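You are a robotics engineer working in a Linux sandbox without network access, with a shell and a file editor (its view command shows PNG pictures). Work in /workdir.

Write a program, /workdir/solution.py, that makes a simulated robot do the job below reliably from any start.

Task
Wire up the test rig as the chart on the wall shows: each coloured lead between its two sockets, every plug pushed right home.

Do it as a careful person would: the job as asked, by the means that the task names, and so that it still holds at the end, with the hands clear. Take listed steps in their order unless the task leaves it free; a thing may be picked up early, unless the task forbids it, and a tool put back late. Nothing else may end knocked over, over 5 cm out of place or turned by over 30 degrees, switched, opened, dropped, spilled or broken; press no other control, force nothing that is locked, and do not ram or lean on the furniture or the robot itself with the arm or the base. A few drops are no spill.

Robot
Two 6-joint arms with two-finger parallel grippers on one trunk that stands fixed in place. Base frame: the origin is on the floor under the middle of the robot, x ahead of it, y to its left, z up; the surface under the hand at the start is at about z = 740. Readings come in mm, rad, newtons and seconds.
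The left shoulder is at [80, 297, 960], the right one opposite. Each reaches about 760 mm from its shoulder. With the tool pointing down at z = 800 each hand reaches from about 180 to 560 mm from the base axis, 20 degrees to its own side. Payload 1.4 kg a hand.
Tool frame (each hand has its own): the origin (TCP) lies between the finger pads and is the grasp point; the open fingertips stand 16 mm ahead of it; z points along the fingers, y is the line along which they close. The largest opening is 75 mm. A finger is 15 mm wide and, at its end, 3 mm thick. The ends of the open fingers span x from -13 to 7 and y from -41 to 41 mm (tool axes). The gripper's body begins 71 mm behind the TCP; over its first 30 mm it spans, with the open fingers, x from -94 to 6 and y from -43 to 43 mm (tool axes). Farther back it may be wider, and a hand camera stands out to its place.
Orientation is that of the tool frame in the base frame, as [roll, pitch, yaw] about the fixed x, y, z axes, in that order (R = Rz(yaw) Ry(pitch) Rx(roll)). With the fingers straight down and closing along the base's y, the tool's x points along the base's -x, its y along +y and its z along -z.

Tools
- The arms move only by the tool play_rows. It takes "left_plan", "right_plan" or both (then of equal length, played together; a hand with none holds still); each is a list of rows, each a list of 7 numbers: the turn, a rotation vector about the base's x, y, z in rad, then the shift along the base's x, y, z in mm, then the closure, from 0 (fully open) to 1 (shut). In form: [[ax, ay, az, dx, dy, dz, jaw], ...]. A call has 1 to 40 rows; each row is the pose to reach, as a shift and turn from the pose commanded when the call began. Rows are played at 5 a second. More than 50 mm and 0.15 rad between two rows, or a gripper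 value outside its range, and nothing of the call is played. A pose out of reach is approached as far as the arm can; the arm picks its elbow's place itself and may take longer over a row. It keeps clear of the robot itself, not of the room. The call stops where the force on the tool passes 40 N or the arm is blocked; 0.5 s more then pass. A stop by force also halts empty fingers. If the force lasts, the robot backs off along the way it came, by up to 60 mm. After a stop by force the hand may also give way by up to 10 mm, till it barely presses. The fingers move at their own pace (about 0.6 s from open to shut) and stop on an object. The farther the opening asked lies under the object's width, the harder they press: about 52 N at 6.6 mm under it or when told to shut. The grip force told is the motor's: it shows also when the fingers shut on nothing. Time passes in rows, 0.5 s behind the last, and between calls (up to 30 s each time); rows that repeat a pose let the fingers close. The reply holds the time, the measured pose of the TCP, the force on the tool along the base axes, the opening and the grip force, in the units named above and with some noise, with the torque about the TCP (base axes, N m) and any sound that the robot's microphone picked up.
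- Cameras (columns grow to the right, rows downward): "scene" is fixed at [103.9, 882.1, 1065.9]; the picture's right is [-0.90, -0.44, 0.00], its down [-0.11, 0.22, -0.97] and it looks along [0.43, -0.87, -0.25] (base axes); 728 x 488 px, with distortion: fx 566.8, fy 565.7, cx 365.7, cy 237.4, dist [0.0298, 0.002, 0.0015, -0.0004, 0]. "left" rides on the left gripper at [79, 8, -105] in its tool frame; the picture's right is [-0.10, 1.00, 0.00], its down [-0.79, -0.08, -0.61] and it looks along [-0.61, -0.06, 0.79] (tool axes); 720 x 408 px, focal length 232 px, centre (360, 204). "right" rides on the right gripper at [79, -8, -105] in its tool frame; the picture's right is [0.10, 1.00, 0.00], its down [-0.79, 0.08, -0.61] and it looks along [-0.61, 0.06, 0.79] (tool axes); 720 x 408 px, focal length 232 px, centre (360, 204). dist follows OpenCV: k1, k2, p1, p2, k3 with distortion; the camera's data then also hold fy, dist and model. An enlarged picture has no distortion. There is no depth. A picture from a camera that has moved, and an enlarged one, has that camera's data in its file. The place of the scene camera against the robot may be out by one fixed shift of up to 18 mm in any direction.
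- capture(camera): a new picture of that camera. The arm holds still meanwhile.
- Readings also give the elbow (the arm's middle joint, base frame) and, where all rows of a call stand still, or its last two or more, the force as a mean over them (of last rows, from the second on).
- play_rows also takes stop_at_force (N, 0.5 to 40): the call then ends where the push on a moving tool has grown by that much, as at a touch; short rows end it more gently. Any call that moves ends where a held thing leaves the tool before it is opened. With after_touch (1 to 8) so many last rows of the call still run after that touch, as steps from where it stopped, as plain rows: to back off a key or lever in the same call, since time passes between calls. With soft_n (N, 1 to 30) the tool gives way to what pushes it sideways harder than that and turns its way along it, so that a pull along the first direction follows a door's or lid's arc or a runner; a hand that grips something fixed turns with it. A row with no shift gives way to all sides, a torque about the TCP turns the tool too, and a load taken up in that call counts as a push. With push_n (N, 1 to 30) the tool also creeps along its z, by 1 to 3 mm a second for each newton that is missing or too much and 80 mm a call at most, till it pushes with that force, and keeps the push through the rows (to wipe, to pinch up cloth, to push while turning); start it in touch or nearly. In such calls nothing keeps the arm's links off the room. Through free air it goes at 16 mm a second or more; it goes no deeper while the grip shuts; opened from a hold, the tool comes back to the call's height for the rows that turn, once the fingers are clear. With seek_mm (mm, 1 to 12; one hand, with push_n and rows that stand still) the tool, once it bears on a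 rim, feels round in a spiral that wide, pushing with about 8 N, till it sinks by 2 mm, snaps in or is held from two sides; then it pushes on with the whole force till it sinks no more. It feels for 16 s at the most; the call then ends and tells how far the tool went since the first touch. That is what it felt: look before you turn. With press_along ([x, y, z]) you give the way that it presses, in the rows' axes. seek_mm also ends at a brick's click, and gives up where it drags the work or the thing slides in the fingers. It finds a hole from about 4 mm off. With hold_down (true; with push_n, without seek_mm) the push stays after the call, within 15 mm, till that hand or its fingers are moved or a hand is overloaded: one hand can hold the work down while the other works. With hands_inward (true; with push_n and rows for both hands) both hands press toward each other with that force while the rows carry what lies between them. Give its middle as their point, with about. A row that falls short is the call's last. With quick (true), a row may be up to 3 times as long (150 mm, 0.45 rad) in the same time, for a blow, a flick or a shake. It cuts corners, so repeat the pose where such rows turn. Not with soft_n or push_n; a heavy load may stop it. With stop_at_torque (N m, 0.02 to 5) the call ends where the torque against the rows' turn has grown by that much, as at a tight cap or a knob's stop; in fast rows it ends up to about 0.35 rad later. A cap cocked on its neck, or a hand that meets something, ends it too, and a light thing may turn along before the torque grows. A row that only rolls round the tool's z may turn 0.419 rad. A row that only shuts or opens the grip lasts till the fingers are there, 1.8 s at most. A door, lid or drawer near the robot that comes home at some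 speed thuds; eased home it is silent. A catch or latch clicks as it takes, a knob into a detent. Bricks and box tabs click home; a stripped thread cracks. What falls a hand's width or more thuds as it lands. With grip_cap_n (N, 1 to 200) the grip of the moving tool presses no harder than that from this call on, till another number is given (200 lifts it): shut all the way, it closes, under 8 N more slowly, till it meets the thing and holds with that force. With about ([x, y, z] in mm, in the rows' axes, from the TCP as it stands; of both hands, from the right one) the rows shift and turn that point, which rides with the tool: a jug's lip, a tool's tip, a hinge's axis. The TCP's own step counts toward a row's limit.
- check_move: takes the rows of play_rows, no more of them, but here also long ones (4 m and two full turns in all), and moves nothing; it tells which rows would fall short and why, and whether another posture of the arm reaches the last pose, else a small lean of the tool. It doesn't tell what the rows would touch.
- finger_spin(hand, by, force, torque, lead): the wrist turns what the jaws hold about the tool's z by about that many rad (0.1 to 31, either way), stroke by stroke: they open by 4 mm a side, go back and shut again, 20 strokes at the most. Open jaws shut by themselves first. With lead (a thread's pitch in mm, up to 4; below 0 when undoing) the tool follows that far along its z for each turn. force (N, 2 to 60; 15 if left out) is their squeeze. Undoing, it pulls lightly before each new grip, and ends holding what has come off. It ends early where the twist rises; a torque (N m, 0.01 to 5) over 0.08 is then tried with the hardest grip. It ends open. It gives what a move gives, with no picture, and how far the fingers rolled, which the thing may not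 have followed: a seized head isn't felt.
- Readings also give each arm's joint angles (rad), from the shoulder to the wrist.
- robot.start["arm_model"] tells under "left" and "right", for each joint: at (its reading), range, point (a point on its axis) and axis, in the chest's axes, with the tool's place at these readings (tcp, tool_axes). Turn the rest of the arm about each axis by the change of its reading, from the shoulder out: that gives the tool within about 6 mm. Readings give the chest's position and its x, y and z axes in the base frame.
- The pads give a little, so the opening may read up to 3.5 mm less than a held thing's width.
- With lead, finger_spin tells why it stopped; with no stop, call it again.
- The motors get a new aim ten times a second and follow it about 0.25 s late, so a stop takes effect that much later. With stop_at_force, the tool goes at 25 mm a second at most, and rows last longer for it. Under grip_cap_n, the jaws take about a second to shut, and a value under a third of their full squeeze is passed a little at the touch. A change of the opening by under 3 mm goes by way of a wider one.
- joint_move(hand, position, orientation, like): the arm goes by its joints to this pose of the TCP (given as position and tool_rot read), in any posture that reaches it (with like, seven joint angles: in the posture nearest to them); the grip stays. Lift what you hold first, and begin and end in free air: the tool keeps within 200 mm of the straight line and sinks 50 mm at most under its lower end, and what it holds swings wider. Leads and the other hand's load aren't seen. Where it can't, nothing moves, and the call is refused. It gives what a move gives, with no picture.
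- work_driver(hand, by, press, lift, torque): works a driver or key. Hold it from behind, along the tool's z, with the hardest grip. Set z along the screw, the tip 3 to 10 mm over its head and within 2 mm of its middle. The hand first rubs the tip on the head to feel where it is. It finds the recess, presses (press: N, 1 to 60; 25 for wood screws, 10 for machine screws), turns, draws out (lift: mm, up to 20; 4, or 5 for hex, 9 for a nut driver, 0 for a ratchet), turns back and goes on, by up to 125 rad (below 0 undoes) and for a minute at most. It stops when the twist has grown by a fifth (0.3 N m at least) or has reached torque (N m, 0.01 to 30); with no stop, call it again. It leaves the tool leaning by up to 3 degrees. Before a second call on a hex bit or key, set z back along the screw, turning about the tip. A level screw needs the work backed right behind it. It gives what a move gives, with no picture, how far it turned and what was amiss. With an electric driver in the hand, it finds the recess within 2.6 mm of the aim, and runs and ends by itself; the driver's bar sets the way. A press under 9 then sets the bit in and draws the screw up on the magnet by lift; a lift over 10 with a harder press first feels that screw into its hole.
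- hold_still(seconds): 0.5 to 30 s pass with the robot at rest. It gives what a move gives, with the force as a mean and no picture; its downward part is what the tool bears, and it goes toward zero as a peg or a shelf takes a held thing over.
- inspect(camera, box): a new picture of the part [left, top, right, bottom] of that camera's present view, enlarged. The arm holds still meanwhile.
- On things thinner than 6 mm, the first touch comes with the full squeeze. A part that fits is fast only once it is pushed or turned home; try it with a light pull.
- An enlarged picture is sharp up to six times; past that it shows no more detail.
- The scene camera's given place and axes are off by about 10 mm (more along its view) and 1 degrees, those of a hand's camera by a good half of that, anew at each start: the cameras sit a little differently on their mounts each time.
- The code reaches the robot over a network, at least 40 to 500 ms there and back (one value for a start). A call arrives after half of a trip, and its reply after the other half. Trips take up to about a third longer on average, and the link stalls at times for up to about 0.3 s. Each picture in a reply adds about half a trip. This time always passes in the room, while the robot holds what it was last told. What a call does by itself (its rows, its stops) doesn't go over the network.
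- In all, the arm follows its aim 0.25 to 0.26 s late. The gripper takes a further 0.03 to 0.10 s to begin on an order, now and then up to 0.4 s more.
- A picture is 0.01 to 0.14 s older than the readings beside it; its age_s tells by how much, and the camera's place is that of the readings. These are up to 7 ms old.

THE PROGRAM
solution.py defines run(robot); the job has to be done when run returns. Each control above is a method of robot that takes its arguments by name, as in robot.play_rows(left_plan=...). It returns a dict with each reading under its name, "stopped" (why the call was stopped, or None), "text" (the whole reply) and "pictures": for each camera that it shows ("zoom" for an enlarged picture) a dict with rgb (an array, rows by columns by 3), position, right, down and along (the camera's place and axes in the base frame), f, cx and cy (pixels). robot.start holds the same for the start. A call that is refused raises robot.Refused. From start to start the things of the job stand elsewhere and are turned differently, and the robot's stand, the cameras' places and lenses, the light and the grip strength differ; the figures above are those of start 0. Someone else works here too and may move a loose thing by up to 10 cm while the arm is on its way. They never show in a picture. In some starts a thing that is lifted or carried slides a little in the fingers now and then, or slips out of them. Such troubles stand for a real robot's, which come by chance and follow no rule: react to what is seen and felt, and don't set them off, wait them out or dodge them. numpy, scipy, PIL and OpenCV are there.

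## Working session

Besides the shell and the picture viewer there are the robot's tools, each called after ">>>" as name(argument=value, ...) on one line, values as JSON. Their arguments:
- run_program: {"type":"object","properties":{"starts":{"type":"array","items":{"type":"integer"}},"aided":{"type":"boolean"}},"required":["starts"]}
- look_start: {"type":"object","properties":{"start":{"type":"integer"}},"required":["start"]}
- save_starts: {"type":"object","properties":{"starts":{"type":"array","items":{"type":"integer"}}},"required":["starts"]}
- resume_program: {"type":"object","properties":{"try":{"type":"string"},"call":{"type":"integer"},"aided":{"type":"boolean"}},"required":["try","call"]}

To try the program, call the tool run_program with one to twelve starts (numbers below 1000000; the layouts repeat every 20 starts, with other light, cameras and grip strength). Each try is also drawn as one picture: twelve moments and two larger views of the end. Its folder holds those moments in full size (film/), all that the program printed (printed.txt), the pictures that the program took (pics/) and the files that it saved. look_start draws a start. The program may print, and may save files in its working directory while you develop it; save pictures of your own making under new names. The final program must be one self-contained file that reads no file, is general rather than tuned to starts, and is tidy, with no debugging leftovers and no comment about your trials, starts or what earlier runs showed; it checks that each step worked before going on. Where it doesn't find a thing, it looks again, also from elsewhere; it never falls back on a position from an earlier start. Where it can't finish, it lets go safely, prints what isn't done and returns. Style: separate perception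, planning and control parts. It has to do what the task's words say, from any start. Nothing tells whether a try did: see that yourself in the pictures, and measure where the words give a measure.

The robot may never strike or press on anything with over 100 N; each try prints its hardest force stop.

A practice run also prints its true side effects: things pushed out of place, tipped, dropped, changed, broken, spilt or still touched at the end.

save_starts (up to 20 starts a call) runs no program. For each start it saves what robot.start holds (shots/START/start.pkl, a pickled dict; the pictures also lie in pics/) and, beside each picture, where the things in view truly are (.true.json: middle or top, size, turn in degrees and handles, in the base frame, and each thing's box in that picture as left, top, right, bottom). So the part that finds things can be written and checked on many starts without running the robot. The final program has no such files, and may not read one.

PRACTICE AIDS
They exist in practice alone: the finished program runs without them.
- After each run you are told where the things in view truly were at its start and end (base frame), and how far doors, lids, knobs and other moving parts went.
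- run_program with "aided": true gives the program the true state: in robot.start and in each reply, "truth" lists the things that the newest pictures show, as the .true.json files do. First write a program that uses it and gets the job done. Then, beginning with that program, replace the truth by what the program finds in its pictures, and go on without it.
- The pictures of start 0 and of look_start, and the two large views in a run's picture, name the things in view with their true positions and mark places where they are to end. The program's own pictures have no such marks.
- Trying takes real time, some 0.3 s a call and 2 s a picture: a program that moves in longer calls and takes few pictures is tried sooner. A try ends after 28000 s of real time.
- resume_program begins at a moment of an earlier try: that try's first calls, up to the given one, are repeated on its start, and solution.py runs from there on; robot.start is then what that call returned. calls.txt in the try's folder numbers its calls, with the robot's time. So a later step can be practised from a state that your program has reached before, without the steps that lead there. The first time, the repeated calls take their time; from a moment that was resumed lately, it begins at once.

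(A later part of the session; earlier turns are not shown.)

View /workdir/v/m.png

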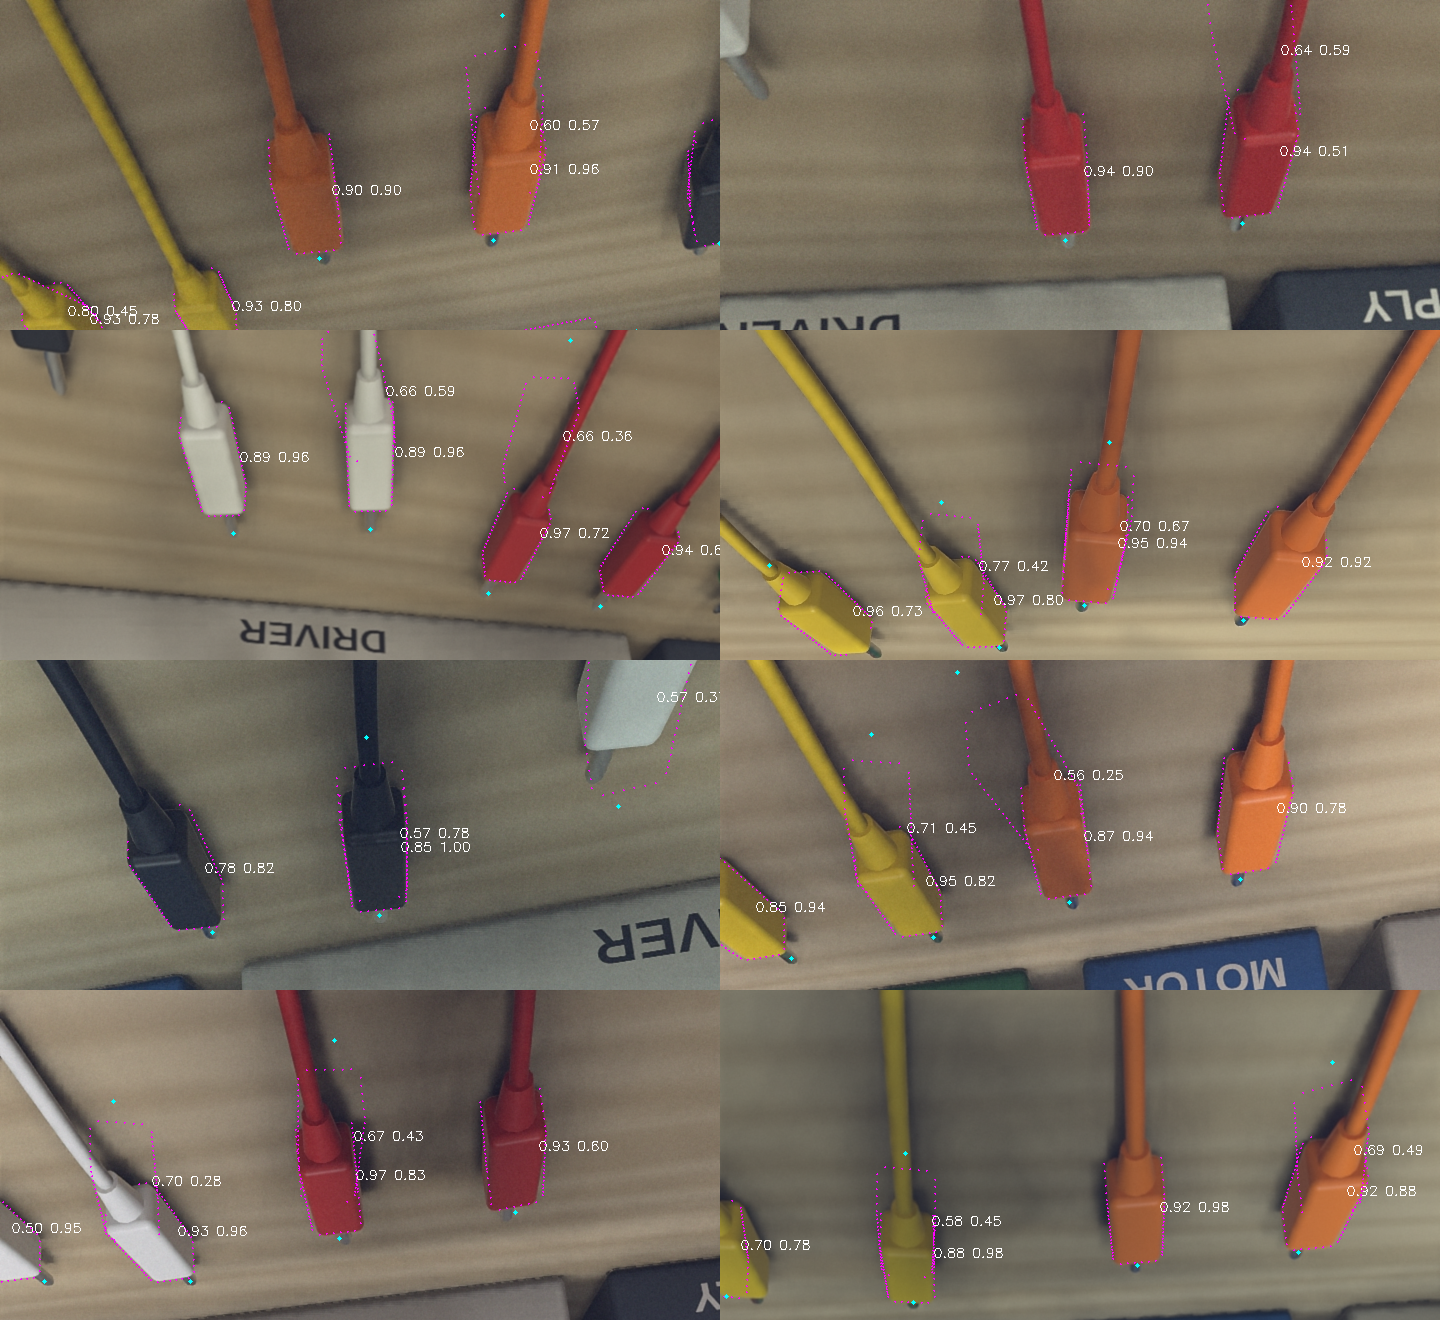

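```bash
cd /workdir && ls -la . src && wc -l src/* && cat build.sh && cat src/a_base.py src/b_rig.py
```

```text
.:
total 188812
drwxr-xr-x  9 agent agent      4096 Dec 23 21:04 .
drwxr-xr-x 22 root  root       4096 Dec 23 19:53 ..
drwxr-xr-x  2 agent agent      4096 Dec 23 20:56 __pycache__
-rw-r--r--  1 agent agent       760 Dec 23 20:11 an1.py
-rw-r--r--  1 agent agent       976 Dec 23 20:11 an2.py
-rw-r--r--  1 agent agent      1076 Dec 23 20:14 an3.py
-rw-r--r--  1 agent agent      1278 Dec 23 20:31 an4.py
-rw-r--r--  1 agent agent       900 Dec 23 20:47 an5.py
-rw-r--r--  1 agent agent       884 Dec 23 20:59 an6.py
-rwxr-xr-x  1 agent agent        52 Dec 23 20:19 build.sh
-rw-r--r--  1 agent agent       728 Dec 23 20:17 data.py
-rw-r--r--  1 agent agent      3289 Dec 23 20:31 devlib.py
-rw-r--r--  1 agent agent      1504 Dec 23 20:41 exp.py
-rw-r--r--  1 agent agent      1975 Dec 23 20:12 fit1.py
-rw-r--r--  1 agent agent      1112 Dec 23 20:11 kin.py
-rw-r--r--  1 agent agent     40778 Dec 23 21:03 main.py
-rw-r--r--  1 agent agent      1320 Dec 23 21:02 mkviews.py
-rw-r--r--  1 agent agent       619 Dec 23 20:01 mont.py
drwxr-xr-x  2 agent agent      4096 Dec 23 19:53 pics
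-rw-r--r--  1 agent agent  20101053 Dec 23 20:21 poses.pkl
-rw-r--r--  1 agent agent       636 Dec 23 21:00 rp.py
drwxr-xr-x 31 agent agent      4096 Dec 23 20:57 runs
drwxr-xr-x 22 agent agent      4096 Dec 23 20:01 shots
-rw-r--r--  1 agent agent       405 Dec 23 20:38 show.py
-rw-r--r--  1 agent agent      1644 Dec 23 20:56 solution.py
drwxr-xr-x  2 agent agent      4096 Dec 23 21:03 src
drwxr-xr-x  3 agent agent      4096 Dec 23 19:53 start0
-rw-r--r--  1 agent agent      2204 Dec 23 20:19 t1.py
-rw-r--r--  1 agent agent      1123 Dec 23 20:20 t2.py
-rw-r--r--  1 agent agent      1172 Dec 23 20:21 t3.py
-rw-r--r--  1 agent agent      1275 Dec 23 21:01 t4.py
-rw-r--r--  1 agent agent       994 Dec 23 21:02 t5.py
-rw-r--r--  1 agent agent      1014 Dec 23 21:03 t6.py
-rw-r--r--  1 agent agent      1001 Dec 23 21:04 t7.py
drwxr-xr-x  2 agent agent      4096 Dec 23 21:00 v
-rw-r--r--  1 agent agent 173055851 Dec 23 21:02 views11.pkl
-rw-r--r--  1 agent agent       928 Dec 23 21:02 vw.py

src:
total 56
drwxr-xr-x 2 agent agent  4096 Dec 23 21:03 .
drwxr-xr-x 9 agent agent  4096 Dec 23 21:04 ..
-rw-r--r-- 1 agent agent  3023 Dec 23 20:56 a_base.py
-rw-r--r-- 1 agent agent 12436 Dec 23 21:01 b_rig.py
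-rw-r--r-- 1 agent agent  8189 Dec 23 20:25 c_hand.py
-rw-r--r-- 1 agent agent  7387 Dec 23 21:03 d_plugs.py
-rw-r--r-- 1 agent agent  7030 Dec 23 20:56 f_arm.py
-rw-r--r-- 1 agent agent  2713 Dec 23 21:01 g_job.py
   88 src/a_base.py
  263 src/b_rig.py
  170 src/c_hand.py
  163 src/d_plugs.py
  152 src/f_arm.py
   67 src/g_job.py
  903 total
#!/bin/sh
cd /workdir; cat src/[a-z]_*.py > main.py
"""Wire up the test rig as the chart on the wall shows.

Lengths are in mm. Unless a name says otherwise, places are in the rig frame: its origin lies on
the bench under the driver's middle socket, x points into the boxes, y to the left and z up.
"""
import itertools
from dataclasses import dataclass, field

import cv2
import numpy as np
from scipy import ndimage
from scipy.optimize import least_squares
from scipy.spatial.transform import Rotation

# ----------------------------------------------------------------------------------------------
# The shapes of things
# ----------------------------------------------------------------------------------------------

# name: (middle y, width, top z, sockets from left to right)
BOXES = {
    "SUPPLY": (190.0, 102.0, 127.0, ("+12V", "0V", "+5V")),
    "DRIVER": (0.0, 248.0, 71.0, ("GND", "VIN", "AUX", "M2", "M1", "RET", "OUT")),
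    "MOTOR": (-180.0, 75.0, 71.0, ("A", "B")),
    "END STOP": (-274.0, 75.0, 71.0, ("C", "NC")),
    "MAGNET": (-368.0, 75.0, 71.0, ("X", "Y")),
}
SOCKET_PITCH, SOCKET_HEIGHT, RING_RADIUS = 32.0, 42.0, 7.0
SOCKET_NAMES = [f"{box} {label}" for box, spec in BOXES.items() for label in spec[3]]
SOCKETS = np.array([[0.0, middle + SOCKET_PITCH * ((len(labels) - 1) / 2 - i), SOCKET_HEIGHT]
                    for middle, _, _, labels in BOXES.values() for i in range(len(labels))])
EDGE_DEPTH = 1.0                                 # the rounded edges lie this far behind the rings
FOOT = 2.0                                       # the boxes stand this far above the bench
BENCH_Z = 740.0                                  # in the base frame
X, Y, Z = np.eye(3)


class Trouble(Exception):
    """A step did not work."""


# ----------------------------------------------------------------------------------------------
# Geometry
# ----------------------------------------------------------------------------------------------

def pose(rotation=np.eye(3), position=(0, 0, 0)):
    matrix = np.eye(4)
    matrix[:3, :3], matrix[:3, 3] = rotation, position
    return matrix


def turn(vector):
    return cv2.Rodrigues(np.asarray(vector, float))[0]


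def turn_vector(rotation):
    return Rotation.from_matrix(rotation).as_rotvec()


def inverse(matrix):
    return pose(matrix[:3, :3].T, -matrix[:3, :3].T @ matrix[:3, 3])


def apply(matrix, points):
    return np.asarray(points, float) @ matrix[:3, :3].T + matrix[:3, 3]


def nudged(matrix, step):
    """The pose shifted by step[:3] and turned about its own origin by step[3:]."""
    return pose(turn(step[3:]) @ matrix[:3, :3], matrix[:3, 3] + step[:3])


def difference(goal, start):
    """The step for which nudged(start, step) is goal."""
    return np.r_[goal[:3, 3] - start[:3, 3], turn_vector(goal[:3, :3] @ start[:3, :3].T)]


def unit(vector):
    return vector / np.maximum(np.linalg.norm(vector, axis=-1, keepdims=True), 1e-9)


def heading(yaw):
    return np.array([np.cos(yaw), np.sin(yaw), 0.0])


def wrap(angle):
    return (angle + np.pi) % (2 * np.pi) - np.pi


# ----------------------------------------------------------------------------------------------
# Perception: pictures and the rig
# ----------------------------------------------------------------------------------------------

@dataclass
class Sheet:
    """A flat grid of sample points: rows run along `down`, columns along `across`."""
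    origin: np.ndarray
    down: np.ndarray
    across: np.ndarray
    shape: tuple

    def point(self, row, column):
        return self.origin + np.multiply.outer(row, self.down) + np.multiply.outer(column, self.across)

    def cell(self, points):
        offset = np.asarray(points) - self.origin
        return np.stack([offset @ axis / (axis @ axis) for axis in (self.down, self.across)], -1)


def front_sheet(left, right, top, bottom, step, x=0.0):
    """Part of an upright plane, as seen from the robot."""
    shape = round((top - bottom) / step) + 1, round((left - right) / step) + 1
    return Sheet(np.array([x, left, top]), -step * Z, -step * Y, shape)


class View:
    """A picture together with the pose of its camera."""

    def __init__(self, picture, camera):
        self.rgb = np.asarray(picture["rgb"], np.float32)
        self.lens = np.array([[picture["f"], 0, picture["cx"] - 0.5],
                              [0, picture["f"], picture["cy"] - 0.5], [0, 0, 1]])
        self.camera = camera
        self.hidden = np.zeros(self.rgb.shape[:2], bool)

    @property
    def eye(self):
        return self.camera[:3, 3]

    def project(self, points, camera=None):
        camera = self.camera if camera is None else camera
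        local = (np.asarray(points, float) - camera[:3, 3]) @ camera[:3, :3] @ self.lens.T
        return local[..., :2] / np.maximum(local[..., 2:], 1e-3)

    def ray(self, pixels):
        pixels = np.asarray(pixels, float)
        flat = (pixels - self.lens[:2, 2]) / self.lens[0, 0]
        return np.concatenate([flat, np.ones_like(flat[..., :1])], -1) @ self.camera[:3, :3].T

    def hit(self, pixels, axis, level):
        """Where the pixels' rays meet the plane on which that coordinate has that level."""
        ray = self.ray(pixels)
        return self.eye + ray * ((level - self.eye[axis]) / ray[..., axis])[..., None]

    def sample(self, pixels, image=None):
        """The colours at these pixels; NaN where the picture does not show them."""
        image = self.rgb if image is None else image
        spots = np.clip(pixels, -9, 9999).astype(np.float32).reshape(-1, pixels.shape[-2], 2)
        values = cv2.remap(image, spots, None, cv2.INTER_LINEAR, borderMode=cv2.BORDER_REPLICATE)
        blind = cv2.remap(self.hidden.astype(np.uint8), spots, None, cv2.INTER_NEAREST, borderValue=1)
        values[blind > 0] = np.nan
        return values.reshape(pixels.shape[:-1] + image.shape[2:])

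    def flatten(self, sheet):
        """The picture as it lies on a sheet."""
        return self.sample(self.project(sheet.point(*np.indices(sheet.shape))))


def peak(scores):
    """The place of the highest score, finer than a cell, and that score."""
    place = np.array(np.unravel_index(np.argmax(scores), scores.shape))
    best, fine = scores[tuple(place)], place.astype(float)
    for axis, step in enumerate(np.eye(scores.ndim, dtype=int)):
        if not 0 < place[axis] < scores.shape[axis] - 1:
            return fine, -1.0
        before, after = scores[tuple(place - step)], scores[tuple(place + step)]
        fine[axis] += 0.5 * (before - after) / min(before + after - 2 * best, -1e-9)
    return fine, float(best)


@dataclass
class Marks:
    """Known points and where a picture shows them. Each counts along its `ways` (pixel axes)."""
    points: np.ndarray
    pixels: np.ndarray
    ways: np.ndarray

    @classmethod
    def spots(cls, points, pixels, spread):
        points, pixels = np.reshape(points, (-1, 3)), np.reshape(pixels, (-1, 2))
        return cls(points.repeat(2, 0), pixels.repeat(2, 0), np.tile(np.eye(2), (len(points), 1)) / spread)

    def __add__(self, other):
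        return Marks(*(np.concatenate(pair) for pair in zip(vars(self).values(), vars(other).values())))

    def misses(self, view, camera=None):
        return ((view.project(self.points, camera) - self.pixels) * self.ways).sum(1)


def robust(misses):
    """Misses rescaled so that far-off ones count little in a least-squares fit."""
    return np.sign(misses) * np.sqrt(4 * np.log1p(misses ** 2 / 4))


def fit_camera(view, marks, expected, shift_spread, turn_spread):
    """Move the view's camera so that the marks fit, while it stays near the expected pose."""
    spread = np.repeat([shift_spread, turn_spread], 3)

    def misses(step):
        return np.r_[robust(marks.misses(view, nudged(expected, step * spread))), step]

    found = least_squares(misses, difference(view.camera, expected) / spread, method="lm", max_nfev=200)
    view.camera = nudged(expected, found.x * spread)


def find_socket_row(view):
    """Find the row of sockets in a picture whose camera pose is known only in the base frame.

    Returns the marks of the sockets seen, or None.
    """
    light = np.log(view.rgb.max(2) + 15)
    dark = cv2.GaussianBlur(light, (0, 0), 5.5) - cv2.GaussianBlur(light, (0, 0), 2.8)
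    rows, columns = np.nonzero((dark == cv2.dilate(dark, np.ones((7, 7)))) & (dark > 0.03) & ~view.hidden)
    blobs = np.c_[columns, rows].astype(float)
    level = view.hit(blobs, 0, 540.0)[:, 2] - BENCH_Z
    blobs = blobs[(view.ray(blobs)[:, 0] > 0) & (level > -80) & (level < 150)]
    if len(blobs) < 8:
        return None
    empty = np.ones(light.shape, np.uint8)
    empty[blobs[:, 1].astype(int), blobs[:, 0].astype(int)] = 0
    nearness = np.exp(-cv2.distanceTransform(empty, cv2.DIST_L2, 5) ** 2 / 12)
    smooth = np.log(cv2.GaussianBlur(view.rgb, (0, 0), 1.5) + 10)
    leading = [np.clip(smooth[..., c] - np.delete(smooth, c, 2).max(2), -0.2, 0.2) * 10 for c in (2, 1, 0)]
    places = np.r_[SOCKETS[:, 1], [BOXES[box][0] for box in ("MOTOR", "END STOP", "MAGNET")]]
    first, second = (blobs[i.ravel()] for i in np.indices((len(blobs),) * 2))
    gap = first - second
    likely = (gap[:, 0] > 100) & (np.abs(gap[:, 1]) < 0.45 * gap[:, 0])
    first, second = first[likely], second[likely]
    if not len(first):
        return None
    best, found = 0.0, None
    for (i, j), depth_ratio in itertools.product([(3, 14), (5, 15), (6, 13), (9, 14), (3, 10)],
                                                 np.linspace(-0.4, 0.4, 17)):
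        share = (places - places[j]) / (places[i] - places[j])
        share = share * (1 + depth_ratio) / (1 + depth_ratio * share)
        pixels = second[:, None] + share[:, None] * (first - second)[:, None]
        u, v = (np.clip(np.rint(pixels[..., k]).astype(int), 0, light.shape[1 - k] - 1) for k in (0, 1))
        score = nearness[v[:, :16], u[:, :16]].sum(1) + sum(leading[k][v[:, 16 + k], u[:, 16 + k]] for k in range(3))
        if score.max() > best:
            best, found = score.max(), pixels[score.argmax(), :16]
    if best < 10:
        return None
    distance = np.linalg.norm(found[:, None] - blobs, axis=2)
    seen = distance.min(1) < 4
    return Marks.spots(SOCKETS[seen], blobs[distance.argmin(1)[seen]], 1.0)


def ring_marks(view, reach=4.0, step=0.25):
    """The middles of the sockets' rings."""
    size = round((RING_RADIUS + 2) / step)
    radius = np.hypot(*(np.indices((2 * size + 1,) * 2) - size)) * step
    outside = (radius > RING_RADIUS) * (radius < RING_RADIUS + 2)
    inside = (radius < RING_RADIUS) * (radius > RING_RADIUS - 2)
    kernel = (outside / outside.sum() - inside / inside.sum()).astype(np.float32)
    half = size * step + reach
    points, pixels = [], []
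    for socket in SOCKETS:
        sheet = front_sheet(socket[1] + half, socket[1] - half, socket[2] + half, socket[2] - half, step)
        patch = view.flatten(sheet)
        if np.isnan(patch).any():
            continue
        contrast = np.linalg.norm([cv2.matchTemplate(patch[..., c].copy(), kernel, cv2.TM_CCORR) for c in range(3)],
                                  axis=0)
        place, score = peak(contrast)
        if score > 0.15 * patch.mean():
            points.append(socket)
            pixels.append(view.project(sheet.point(*(place + size))))
    return Marks.spots(points, pixels, 0.15 * np.sqrt(view.lens[0, 0] / 232))


def edge_marks(view, reach=3.0, step=0.25):
    """Points on the outlines of the boxes' fronts."""
    points, normals = [], []
    for middle, width, height, _ in BOXES.values():
        for side in (-1, 1):
            for z in np.arange(10, height - 5, 9):
                points.append([EDGE_DEPTH, middle + side * width / 2, z])
                normals.append(Y)
        for y in np.arange(8, width - 5, 15):
            points += [[EDGE_DEPTH, middle - width / 2 + y, z] for z in (FOOT, height)]
            normals += [Z, Z]
    points, normals = np.array(points, float), np.array(normals)
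    offsets = np.arange(-reach, reach + step, step)
    along = np.cross(normals, X)
    profiles = sum(view.sample(view.project((points + shift * along)[:, None] + offsets[:, None] * normals[:, None]))
                   for shift in (-2, -1, 0, 1, 2))
    slopes = np.linalg.norm(ndimage.gaussian_filter1d(np.log(profiles / 5 + 20), 2, axis=1, order=1), axis=2)
    keep, found = [], []
    for i, slope in enumerate(slopes):
        if np.isfinite(slope).all():
            place, score = peak(slope)
            if score > 0.01:
                keep.append(i)
                found.append(points[i] + normals[i] * (place[0] * step - reach))
    points, found = points[keep], np.reshape(found, (-1, 3))
    tangent = unit(view.project(points + along[keep]) - view.project(points))
    return Marks(points, view.project(found), tangent[:, ::-1] * [1, -1] / (0.8 * view.lens[0, 0] / 232))


class Panel:
    """The print on the boxes' fronts, remembered in order to find the rig in later pictures."""

    STEP = 0.5

    def __init__(self):
        self.patches = {}                        # (y, z) -> (pixels per mm, half width, half height, picture)

    @staticmethod
    def places():
        """(y, z, half width, half height) of the rings and labels."""
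        for _, y, z in SOCKETS:
            yield y, z, 9.0, 9.0
            yield y, z + 17.0, 13.0, 7.5
        for middle, _, _, _ in BOXES.values():
            for shift in (-14.0, 14.0):
                yield middle + shift, 15.0, 14.0, 7.5

    @staticmethod
    def grey(patch):
        return patch @ np.float32([0.3, 0.5, 0.2])

    def learn(self, view):
        """Keep each patch from the picture that shows it best."""
        for y, z, wide, high in self.places():
            patch = view.flatten(front_sheet(y + wide, y - wide, z + high, z - high, self.STEP))
            detail = np.linalg.norm(np.diff(view.project([[0, y, z], [0, y, z + 1]]), axis=0))
            if np.isfinite(patch).all() and detail > self.patches.get((y, z), (0,))[0]:
                self.patches[y, z] = detail, wide, high, self.grey(patch)

    def marks(self, view, reach):
        """Where the picture shows the patches, searched for within reach of where they should be."""
        points, pixels = [], []
        for (y, z), (learnt, wide, high, patch) in self.patches.items():
            sheet = front_sheet(y + wide + reach, y - wide - reach, z + high + reach, z - high - reach, self.STEP)
            middle = view.project([[0, y, z], [0, y, z + 1]])
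            detail = np.linalg.norm(middle[1] - middle[0])
            if np.isnan(view.sample(middle)).any() or not 0.3 < detail < 30:
                continue
            seen = self.grey(view.flatten(sheet))
            blind = np.isnan(seen)
            seen[blind] = np.nanmean(seen)
            soft = 0.3 / self.STEP
            seen = cv2.GaussianBlur(seen, (0, 0), np.hypot(soft, 0.7 / learnt / self.STEP))
            known = cv2.GaussianBlur(patch, (0, 0), np.hypot(soft, 0.7 / detail / self.STEP))
            place, score = peak(cv2.matchTemplate(seen, known, cv2.TM_CCOEFF_NORMED))
            row, column = np.rint(place).astype(int)
            if score > 0.85 and blind[row:row + patch.shape[0], column:column + patch.shape[1]].mean() < 0.03:
                points.append([0, y, z])
                pixels.append(view.project(sheet.point(*(place + (np.array(patch.shape) - 1) / 2))))
        return Marks.spots(points, pixels, 0.25 * np.sqrt(view.lens[0, 0] / 232))
```

```bash
cd /workdir && cat src/c_hand.py src/d_plugs.py
```

```text
# ----------------------------------------------------------------------------------------------
# Perception: where a hand really is
# ----------------------------------------------------------------------------------------------

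FULL_OPENING = 75.0
FINGERTIP = np.array([7.0, 1.5, 16.0])           # a fingertip's rear corner; y counts from the pad
FINGER_PARTS = [                                 # convex parts of a finger; y counts from the pad
    [(7, 0, 16), (7, 3, 16), (-7, 0, 16), (-7, 3, 16), (7, 12, -22), (7, 0, -22), (-40, 0, -22), (-40, 7, -22)],
    [(7, 9, -10), (7, 0, -10), (-28, 0, -10), (7, 0, -66), (7, 30, -66), (-60, 0, -45), (-40, 32, -50),
     (-94, 0, -66), (-94, 30, -66)],
]
PALM = [(x, y, z) for x in (-94, 12) for y in (-50, 50) for z in (-66, -95)]


def finger_parts(opening):
    """The convex parts of both fingers, in the tool frame."""
    return [(np.array(part, float) + Y * opening / 2) * [1, side, 1] for side in (-1, 1) for part in FINGER_PARTS]


def cover(view, parts, margin):
    """The pixels that these convex parts cover, widened by a margin in pixels."""
    mask = np.zeros(view.hidden.shape, np.uint8)
    for part in parts:
        cv2.fillConvexPoly(mask, cv2.convexHull(np.clip(view.project(part), -2e4, 2e4).astype(np.int32)), 1)
    size = 2 * round(margin) + 1
    return cv2.dilate(mask, np.ones((size, size))) > 0


def fingertip_marks(views):
    """The tips of the open fingers, from pictures before different backgrounds (tool frame)."""
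    view = views[0]
    tips = (FINGERTIP + Y * FULL_OPENING / 2) * [[1, -1, 1], [1, 1, 1]]
    expected = view.project(tips)
    across = unit(expected[1] - expected[0])
    upward = np.array([across[1], -across[0]])
    scale = np.linalg.norm(expected[1] - expected[0]) / np.linalg.norm(tips[1] - tips[0])
    light = np.max([cv2.GaussianBlur(v.rgb.max(2), (0, 0), 0.7) for v in views], axis=0)
    dark = (light < (np.percentile(light, 6) + np.percentile(light, 70)) / 2).astype(np.uint8)
    dark = cv2.morphologyEx(dark, cv2.MORPH_OPEN, cv2.getStructuringElement(cv2.MORPH_ELLIPSE, (7, 7)))
    count, labels, stats, middles = cv2.connectedComponentsWithStats(dark)
    fingers = [i for i in range(1, count) if labels[-1].tolist().count(i) > 10 * scale]
    if len(fingers) != 2:
        return None
    found = []
    for i in sorted(fingers, key=lambda i: middles[i, 0]):
        pixels = np.argwhere(labels == i)[:, ::-1]
        height = pixels @ upward
        top = pixels[height > height.max() - 1.2 * scale]
        if np.ptp(top @ across) > 5.5 * scale:
            return None
        found.append(across * (top @ across).mean() + upward * height.max())
    if abs(unit(found[1] - found[0]) @ upward) > 0.04:
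        return None
    return Marks.spots(tips, found, 0.7)


class Chain:
    """An arm's kinematics as its readings tell them, in the base frame."""

    JOINTS = [0, 1, 3, 4, 5, 6]

    def __init__(self, start, side):
        model = start["arm_model"][side]
        self.home, self.limits, points, axes = (np.array(model[key], float)[self.JOINTS]
                                                for key in ("at", "range", "point", "axis"))
        self.points, self.axes = points + start["chest position"], unit(axes)
        self.tool = pose(Rotation.from_matrix(np.transpose(model["tool_axes"])).as_matrix(),
                         np.add(model["tcp"], start["chest position"]))

    def forward(self, joints):
        """The tool's pose and its Jacobian."""
        moved, axes, points = np.eye(4), [], []
        for point, axis, angle in zip(self.points, self.axes, joints - self.home):
            axes.append(moved[:3, :3] @ axis)
            points.append(apply(moved, point))
            rotation = turn(axis * angle)
            moved = moved @ pose(rotation, point - rotation @ point)
        tool = moved @ self.tool
        return tool, np.c_[np.cross(axes, tool[:3, 3] - points), axes].T

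    def solve(self, goal, joints):
        """The joint angles near these that reach the goal, or None."""
        joints = np.array(joints, float)
        for _ in range(40):
            tool, jacobian = self.forward(joints)
            step = np.linalg.lstsq(jacobian, difference(goal, tool), rcond=None)[0]
            size = np.abs(step).max()
            joints += step * min(1.0, 0.3 / max(size, 1e-9))
            if size < 1e-5:
                return joints
        return None

    def slack(self, joints):
        """The least distance of a joint from its limits."""
        return min((joints - self.limits[:, 0]).min(), (self.limits[:, 1] - joints).min())


class Calibration:
    """A running estimate of how an arm's readings relate to the rig (an iterated Kalman filter).

    Its state: the rig's place in the base frame (x, y, z, yaw), the camera's error on its mount,
    the joints' zero errors, and their play, which changes whenever they move.
    """

    RIG, MOUNT, ZERO, PLAY = slice(0, 4), slice(4, 10), slice(10, 16), slice(16, 22)
    PLAY_SPREAD = np.radians([0.1, 0.1, 0.1, 0.15, 0.2, 0.2])
    SPREAD = np.r_[100, 200, 4, 0.1, 12, 12, 12, 0.012, 0.012, 0.012, 0.01, 0.015, 0.025, 0.04, 0.04, 0.04, PLAY_SPREAD]

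    def __init__(self, chain, mount):
        self.chain, self.given_mount = chain, mount
        self.state = np.r_[540.0, 150.0, BENCH_Z, np.zeros(19)]
        self.covariance = np.diag(self.SPREAD ** 2)
        self.joints = chain.home

    def rig(self, state=None):
        x, y, z, yaw = (self.state if state is None else state)[self.RIG]
        return pose(turn(Z * yaw), (x, y, z))

    def mount(self, state=None):
        return nudged(self.given_mount, (self.state if state is None else state)[self.MOUNT])

    def tool(self, joints, state=None):
        state = self.state if state is None else state
        return inverse(self.rig(state)) @ self.chain.forward(joints + state[self.ZERO] + state[self.PLAY])[0]

    def camera(self, joints, state=None):
        return self.tool(joints, state) @ self.mount(state)

    def joints_for(self, tool, near):
        """The readings at which the tool really has this pose, or None."""
        error = self.state[self.ZERO] + self.state[self.PLAY]
        joints = self.chain.solve(self.rig() @ tool, near + error)
        return None if joints is None else joints - error

    def moved_to(self, joints):
        kept = np.ones(len(self.state))
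        kept[self.PLAY] = np.exp(-np.abs(joints - self.joints).max() / 0.5)
        self.state = self.state * kept
        self.covariance = self.covariance * np.outer(kept, kept) + np.diag((1 - kept ** 2) * self.SPREAD ** 2)
        self.joints = joints

    def fitted(self, misses):
        """State and covariance once the measurement misses(state) has been taken in."""
        root = np.linalg.cholesky(self.covariance)
        step = np.zeros(len(self.state))
        for _ in range(6):
            now = misses(self.state + root @ step)
            slopes = np.array([misses(self.state + root @ (step + 1e-4 * way)) - now
                               for way in np.eye(len(step))]).T * 1e4
            for scale in (30.0, 10.0, 4.0, 2.0, 2.0, 2.0):
                change = np.zeros(len(step)) if scale == 30.0 else change
                weights = 1 / (1 + ((now + slopes @ change) / scale) ** 2) if scale < 30 else np.ones(len(now))
                normal = (slopes.T * weights) @ slopes + np.eye(len(step))
                change = np.linalg.solve(normal, -(slopes.T * weights) @ now - step)
            step += change
            if np.abs(slopes @ change).max() < 0.3:
                break
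        return self.state + root @ step, root @ np.linalg.inv(normal) @ root.T

    def take_fingertips(self, view, marks):
        self.state, self.covariance = self.fitted(lambda state: marks.misses(view, self.mount(state)))

    def take_rig(self, view, marks, keep=True):
        """Take in what a picture shows of the rig, and put its camera right."""
        state, covariance = self.fitted(lambda state: marks.misses(view, self.camera(self.joints, state)))
        view.camera = self.camera(self.joints, state)
        if keep:
            self.state, self.covariance = state, covariance


# ----------------------------------------------------------------------------------------------
# Perception: leads and plugs
# ----------------------------------------------------------------------------------------------

# A plug's frame lies in the middle of its body; x points along its pin.
BODY = np.array([14.0, 6.0, 6.0])                # half sizes
ROUNDING, PIN_LENGTH = 1.2, 13.0

# Each material against the bench, lit and shaded: log of red to green, of blue to green, of brightness.
MATERIALS = {
    "green": [(-0.95, -0.30, -0.35), (-0.70, -0.20, -0.80)],
    "red": [(0.88, 0.20, -0.35), (0.68, 0.30, -0.85)],
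    "white": [(-0.09, 0.13, 0.55), (-0.06, 0.12, -0.25)],
    "black": [(-0.12, 0.25, -0.60), (-0.15, 0.32, -1.30)],
    "orange": [(0.38, -0.42, 0.00), (0.42, -0.10, -0.60)],
    "yellow": [(0.00, -0.95, 0.05), (0.06, -0.45, -0.55)],
    "blue": [(-0.55, 0.72, -0.15), (-0.40, 0.60, -0.75)],
    "bench": [(0.00, -0.02, 0.25), (0.00, 0.07, -0.65)],
}
COLOURS = list(MATERIALS)[:-1]
BENCH = Sheet(np.array([-8.0, 340.0, BODY[2]]), -X, -Y, (330, 860))


@dataclass(eq=False)
class Plug:
    colour: str
    frame: np.ndarray
    score: float = 1.0

    @property
    def place(self):
        return self.frame[:3, 3]

    @property
    def yaw(self):
        return np.arctan2(self.frame[1, 0], self.frame[0, 0])


def level_frame(position, yaw):
    return pose(turn(Z * yaw), position)


def tint(rgb, reference):
    ratio = np.log(rgb + 8) - np.log(reference + 8)
    return np.stack([ratio[..., 0] - ratio[..., 1], ratio[..., 2] - ratio[..., 1], ratio.mean(-1)], -1)


def bench_colour(view):
    patch = view.flatten(Sheet(np.array([-10.0, 260.0, 0.0]), -4 * X, -4 * Y, (60, 160))).reshape(-1, 3)
    patch = patch[np.isfinite(patch).all(1)]
    if len(patch) < 20:
        raise Trouble("the picture does not show the bench")
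    return np.median(patch, axis=0)


def likeness(view, bench=None):
    """For each lead's colour, a picture of how much each pixel looks like it (0 to 1)."""
    weights = np.float32([1, 1, 0.35])
    seen = tint(cv2.GaussianBlur(view.rgb, (0, 0), 0.7), bench_colour(view) if bench is None else bench) * weights
    distances = []
    for lit, shaded in np.float32(list(MATERIALS.values())) * weights:
        offset, span = seen - lit, shaded - lit
        distances.append(((offset - np.clip(offset @ span / (span @ span), 0, 1)[..., None] * span) ** 2).sum(-1))
    nearness = 1 / (np.float32(distances) + 4e-4)
    return dict(zip(COLOURS, nearness / nearness.sum(0)))


def plug_template():
    """Points in a lying plug's frame, and the weights with which its colour counts there."""
    def block(xs, ys):
        return [(x, y, 0) for x in xs for y in ys]

    groups = [(block(np.linspace(-12, 12, 7), (-4.5, -1.5, 1.5, 4.5)), 0.8),
              (block(np.linspace(-22, -17, 3), (-1.5, 1.5)) + block((-25, -28, -31), (0,)), 0.2),
              (block(np.linspace(-12, 12, 5), (-13, 13)), -0.15),
              (block((-26, -30, -34), (-9, 9)), -0.15),
              (block((21, 24, 27), (-3, 0, 3)), -0.3)]
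    return (np.concatenate([points for points, _ in groups]).astype(float),
            np.concatenate([np.full(len(points), weight / len(points)) for points, weight in groups]))


def lying_plugs(view, colour, like):
    """The plugs of this colour that lie on the bench, the clearest first."""
    flat = view.sample(view.project(BENCH.point(*np.indices(BENCH.shape))), like)
    solid = cv2.blur(np.nan_to_num(flat), (8, 8))[::2, ::2] > 0.55
    places = BENCH.point(*(2 * np.array(np.nonzero(solid))))[:1500]
    if not len(places):
        return []
    template, weights = plug_template()
    yaws = np.radians(np.arange(-180, 180, 7.5))
    scores = np.empty((len(places), len(yaws)))
    for k, yaw in enumerate(yaws):
        cells = BENCH.cell(places[:, None] + template @ turn(Z * yaw).T)[..., ::-1].astype(np.float32)
        values = cv2.remap(flat, cells, None, cv2.INTER_LINEAR, borderValue=np.nan)
        scores[:, k] = np.nan_to_num(values, nan=0.3) @ weights
    plugs = []
    while scores.max() > 0.45 and len(plugs) < 3:
        i, k = np.unravel_index(scores.argmax(), scores.shape)
        plugs.append(Plug(colour, level_frame(places[i], yaws[k]), scores[i, k]))
        offsets = np.abs(apply(inverse(plugs[-1].frame), places))
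        scores[(offsets[:, 0] < 26) & (offsets[:, 1] < 11)] = 0
    return plugs


def outline(view, frame, spacing=1.5):
    """Points on the outline of a plug's body (plug frame), each with its outward normal."""
    eye, inner = apply(inverse(frame), view.eye), BODY - ROUNDING
    points, normals = [], []
    for along in range(3):
        for signs in itertools.product((-1, 1), repeat=2):
            corner = np.insert(signs, along, 0)
            if np.sum((eye * corner > inner)[corner != 0]) != 1:
                continue
            steps = np.linspace(-1, 1, round(2 * inner[along] / spacing)) * (inner[along] - 0.5)
            edge = corner * inner + steps[:, None] * np.eye(3)[along]
            normal = unit(np.cross(edge - eye, np.eye(3)[along]))
            normal *= np.sign(normal @ corner)[:, None]
            points.append(edge + ROUNDING * normal)
            normals.append(normal)
    points, normals = np.concatenate(points), np.concatenate(normals)
    rays = unit(points - eye)
    sleeve = np.outer(np.linspace(-BODY[0] - 30, -BODY[0], 16), X) - eye
    distance = np.linalg.norm(np.cross(rays[:, None], sleeve), axis=2)
    free = (distance > np.linspace(1.5, 5.5, 16)).all(1) | (points[:, 0] > -BODY[0] + 6)
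    return points[free], normals[free]


def fit_plug(views, frame, freedoms, reaches=(5.0, 2.5, 1.5), step=0.25):
    """Fit a plug's frame to its outline in (view, likeness) pairs.

    freedoms: how far it may be off, as shifts and turns along its own axes.
    Returns the frame and the share of the outline that was found.
    """
    freedoms, expected, change, share = np.array(freedoms, float), frame, np.zeros(6), 0.0

    def moved(change):
        return expected @ nudged(np.eye(4), change * freedoms)

    for reach in reaches:
        offsets = np.arange(-reach - 1, reach + 1 + step, step)
        found, total = [], 0
        for view, like in views:
            points, normals = outline(view, frame)
            lines = apply(frame, points[:, None] + offsets[:, None] * normals[:, None])
            drops = -ndimage.gaussian_filter1d(view.sample(view.project(lines), like), 0.6 / step, axis=1, order=1)
            total += np.isfinite(drops).all(1).sum()
            for point, normal, drop in zip(points, normals, drops):
                place, height = peak(np.nan_to_num(drop) * (1 - 0.4 * (offsets / offsets[-1]) ** 2))
                if height > 0.1 * step and np.isfinite(drop).all():
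                    found.append((point, frame[:3, :3] @ normal,
                                  apply(frame, point + normal * (offsets[0] + place[0] * step))))
        if len(found) < 6:
            return frame, 0.0
        points, normals, seen = map(np.array, zip(*found))

        def gaps(change):
            return ((apply(moved(change), points) - seen) * normals).sum(1)

        change = least_squares(lambda c: np.r_[robust(gaps(c) / (0.2 * reach)), c], change, method="lm").x
        frame, share = moved(change), np.sum(np.abs(gaps(change)) < 0.8) / total
    return frame, share
```

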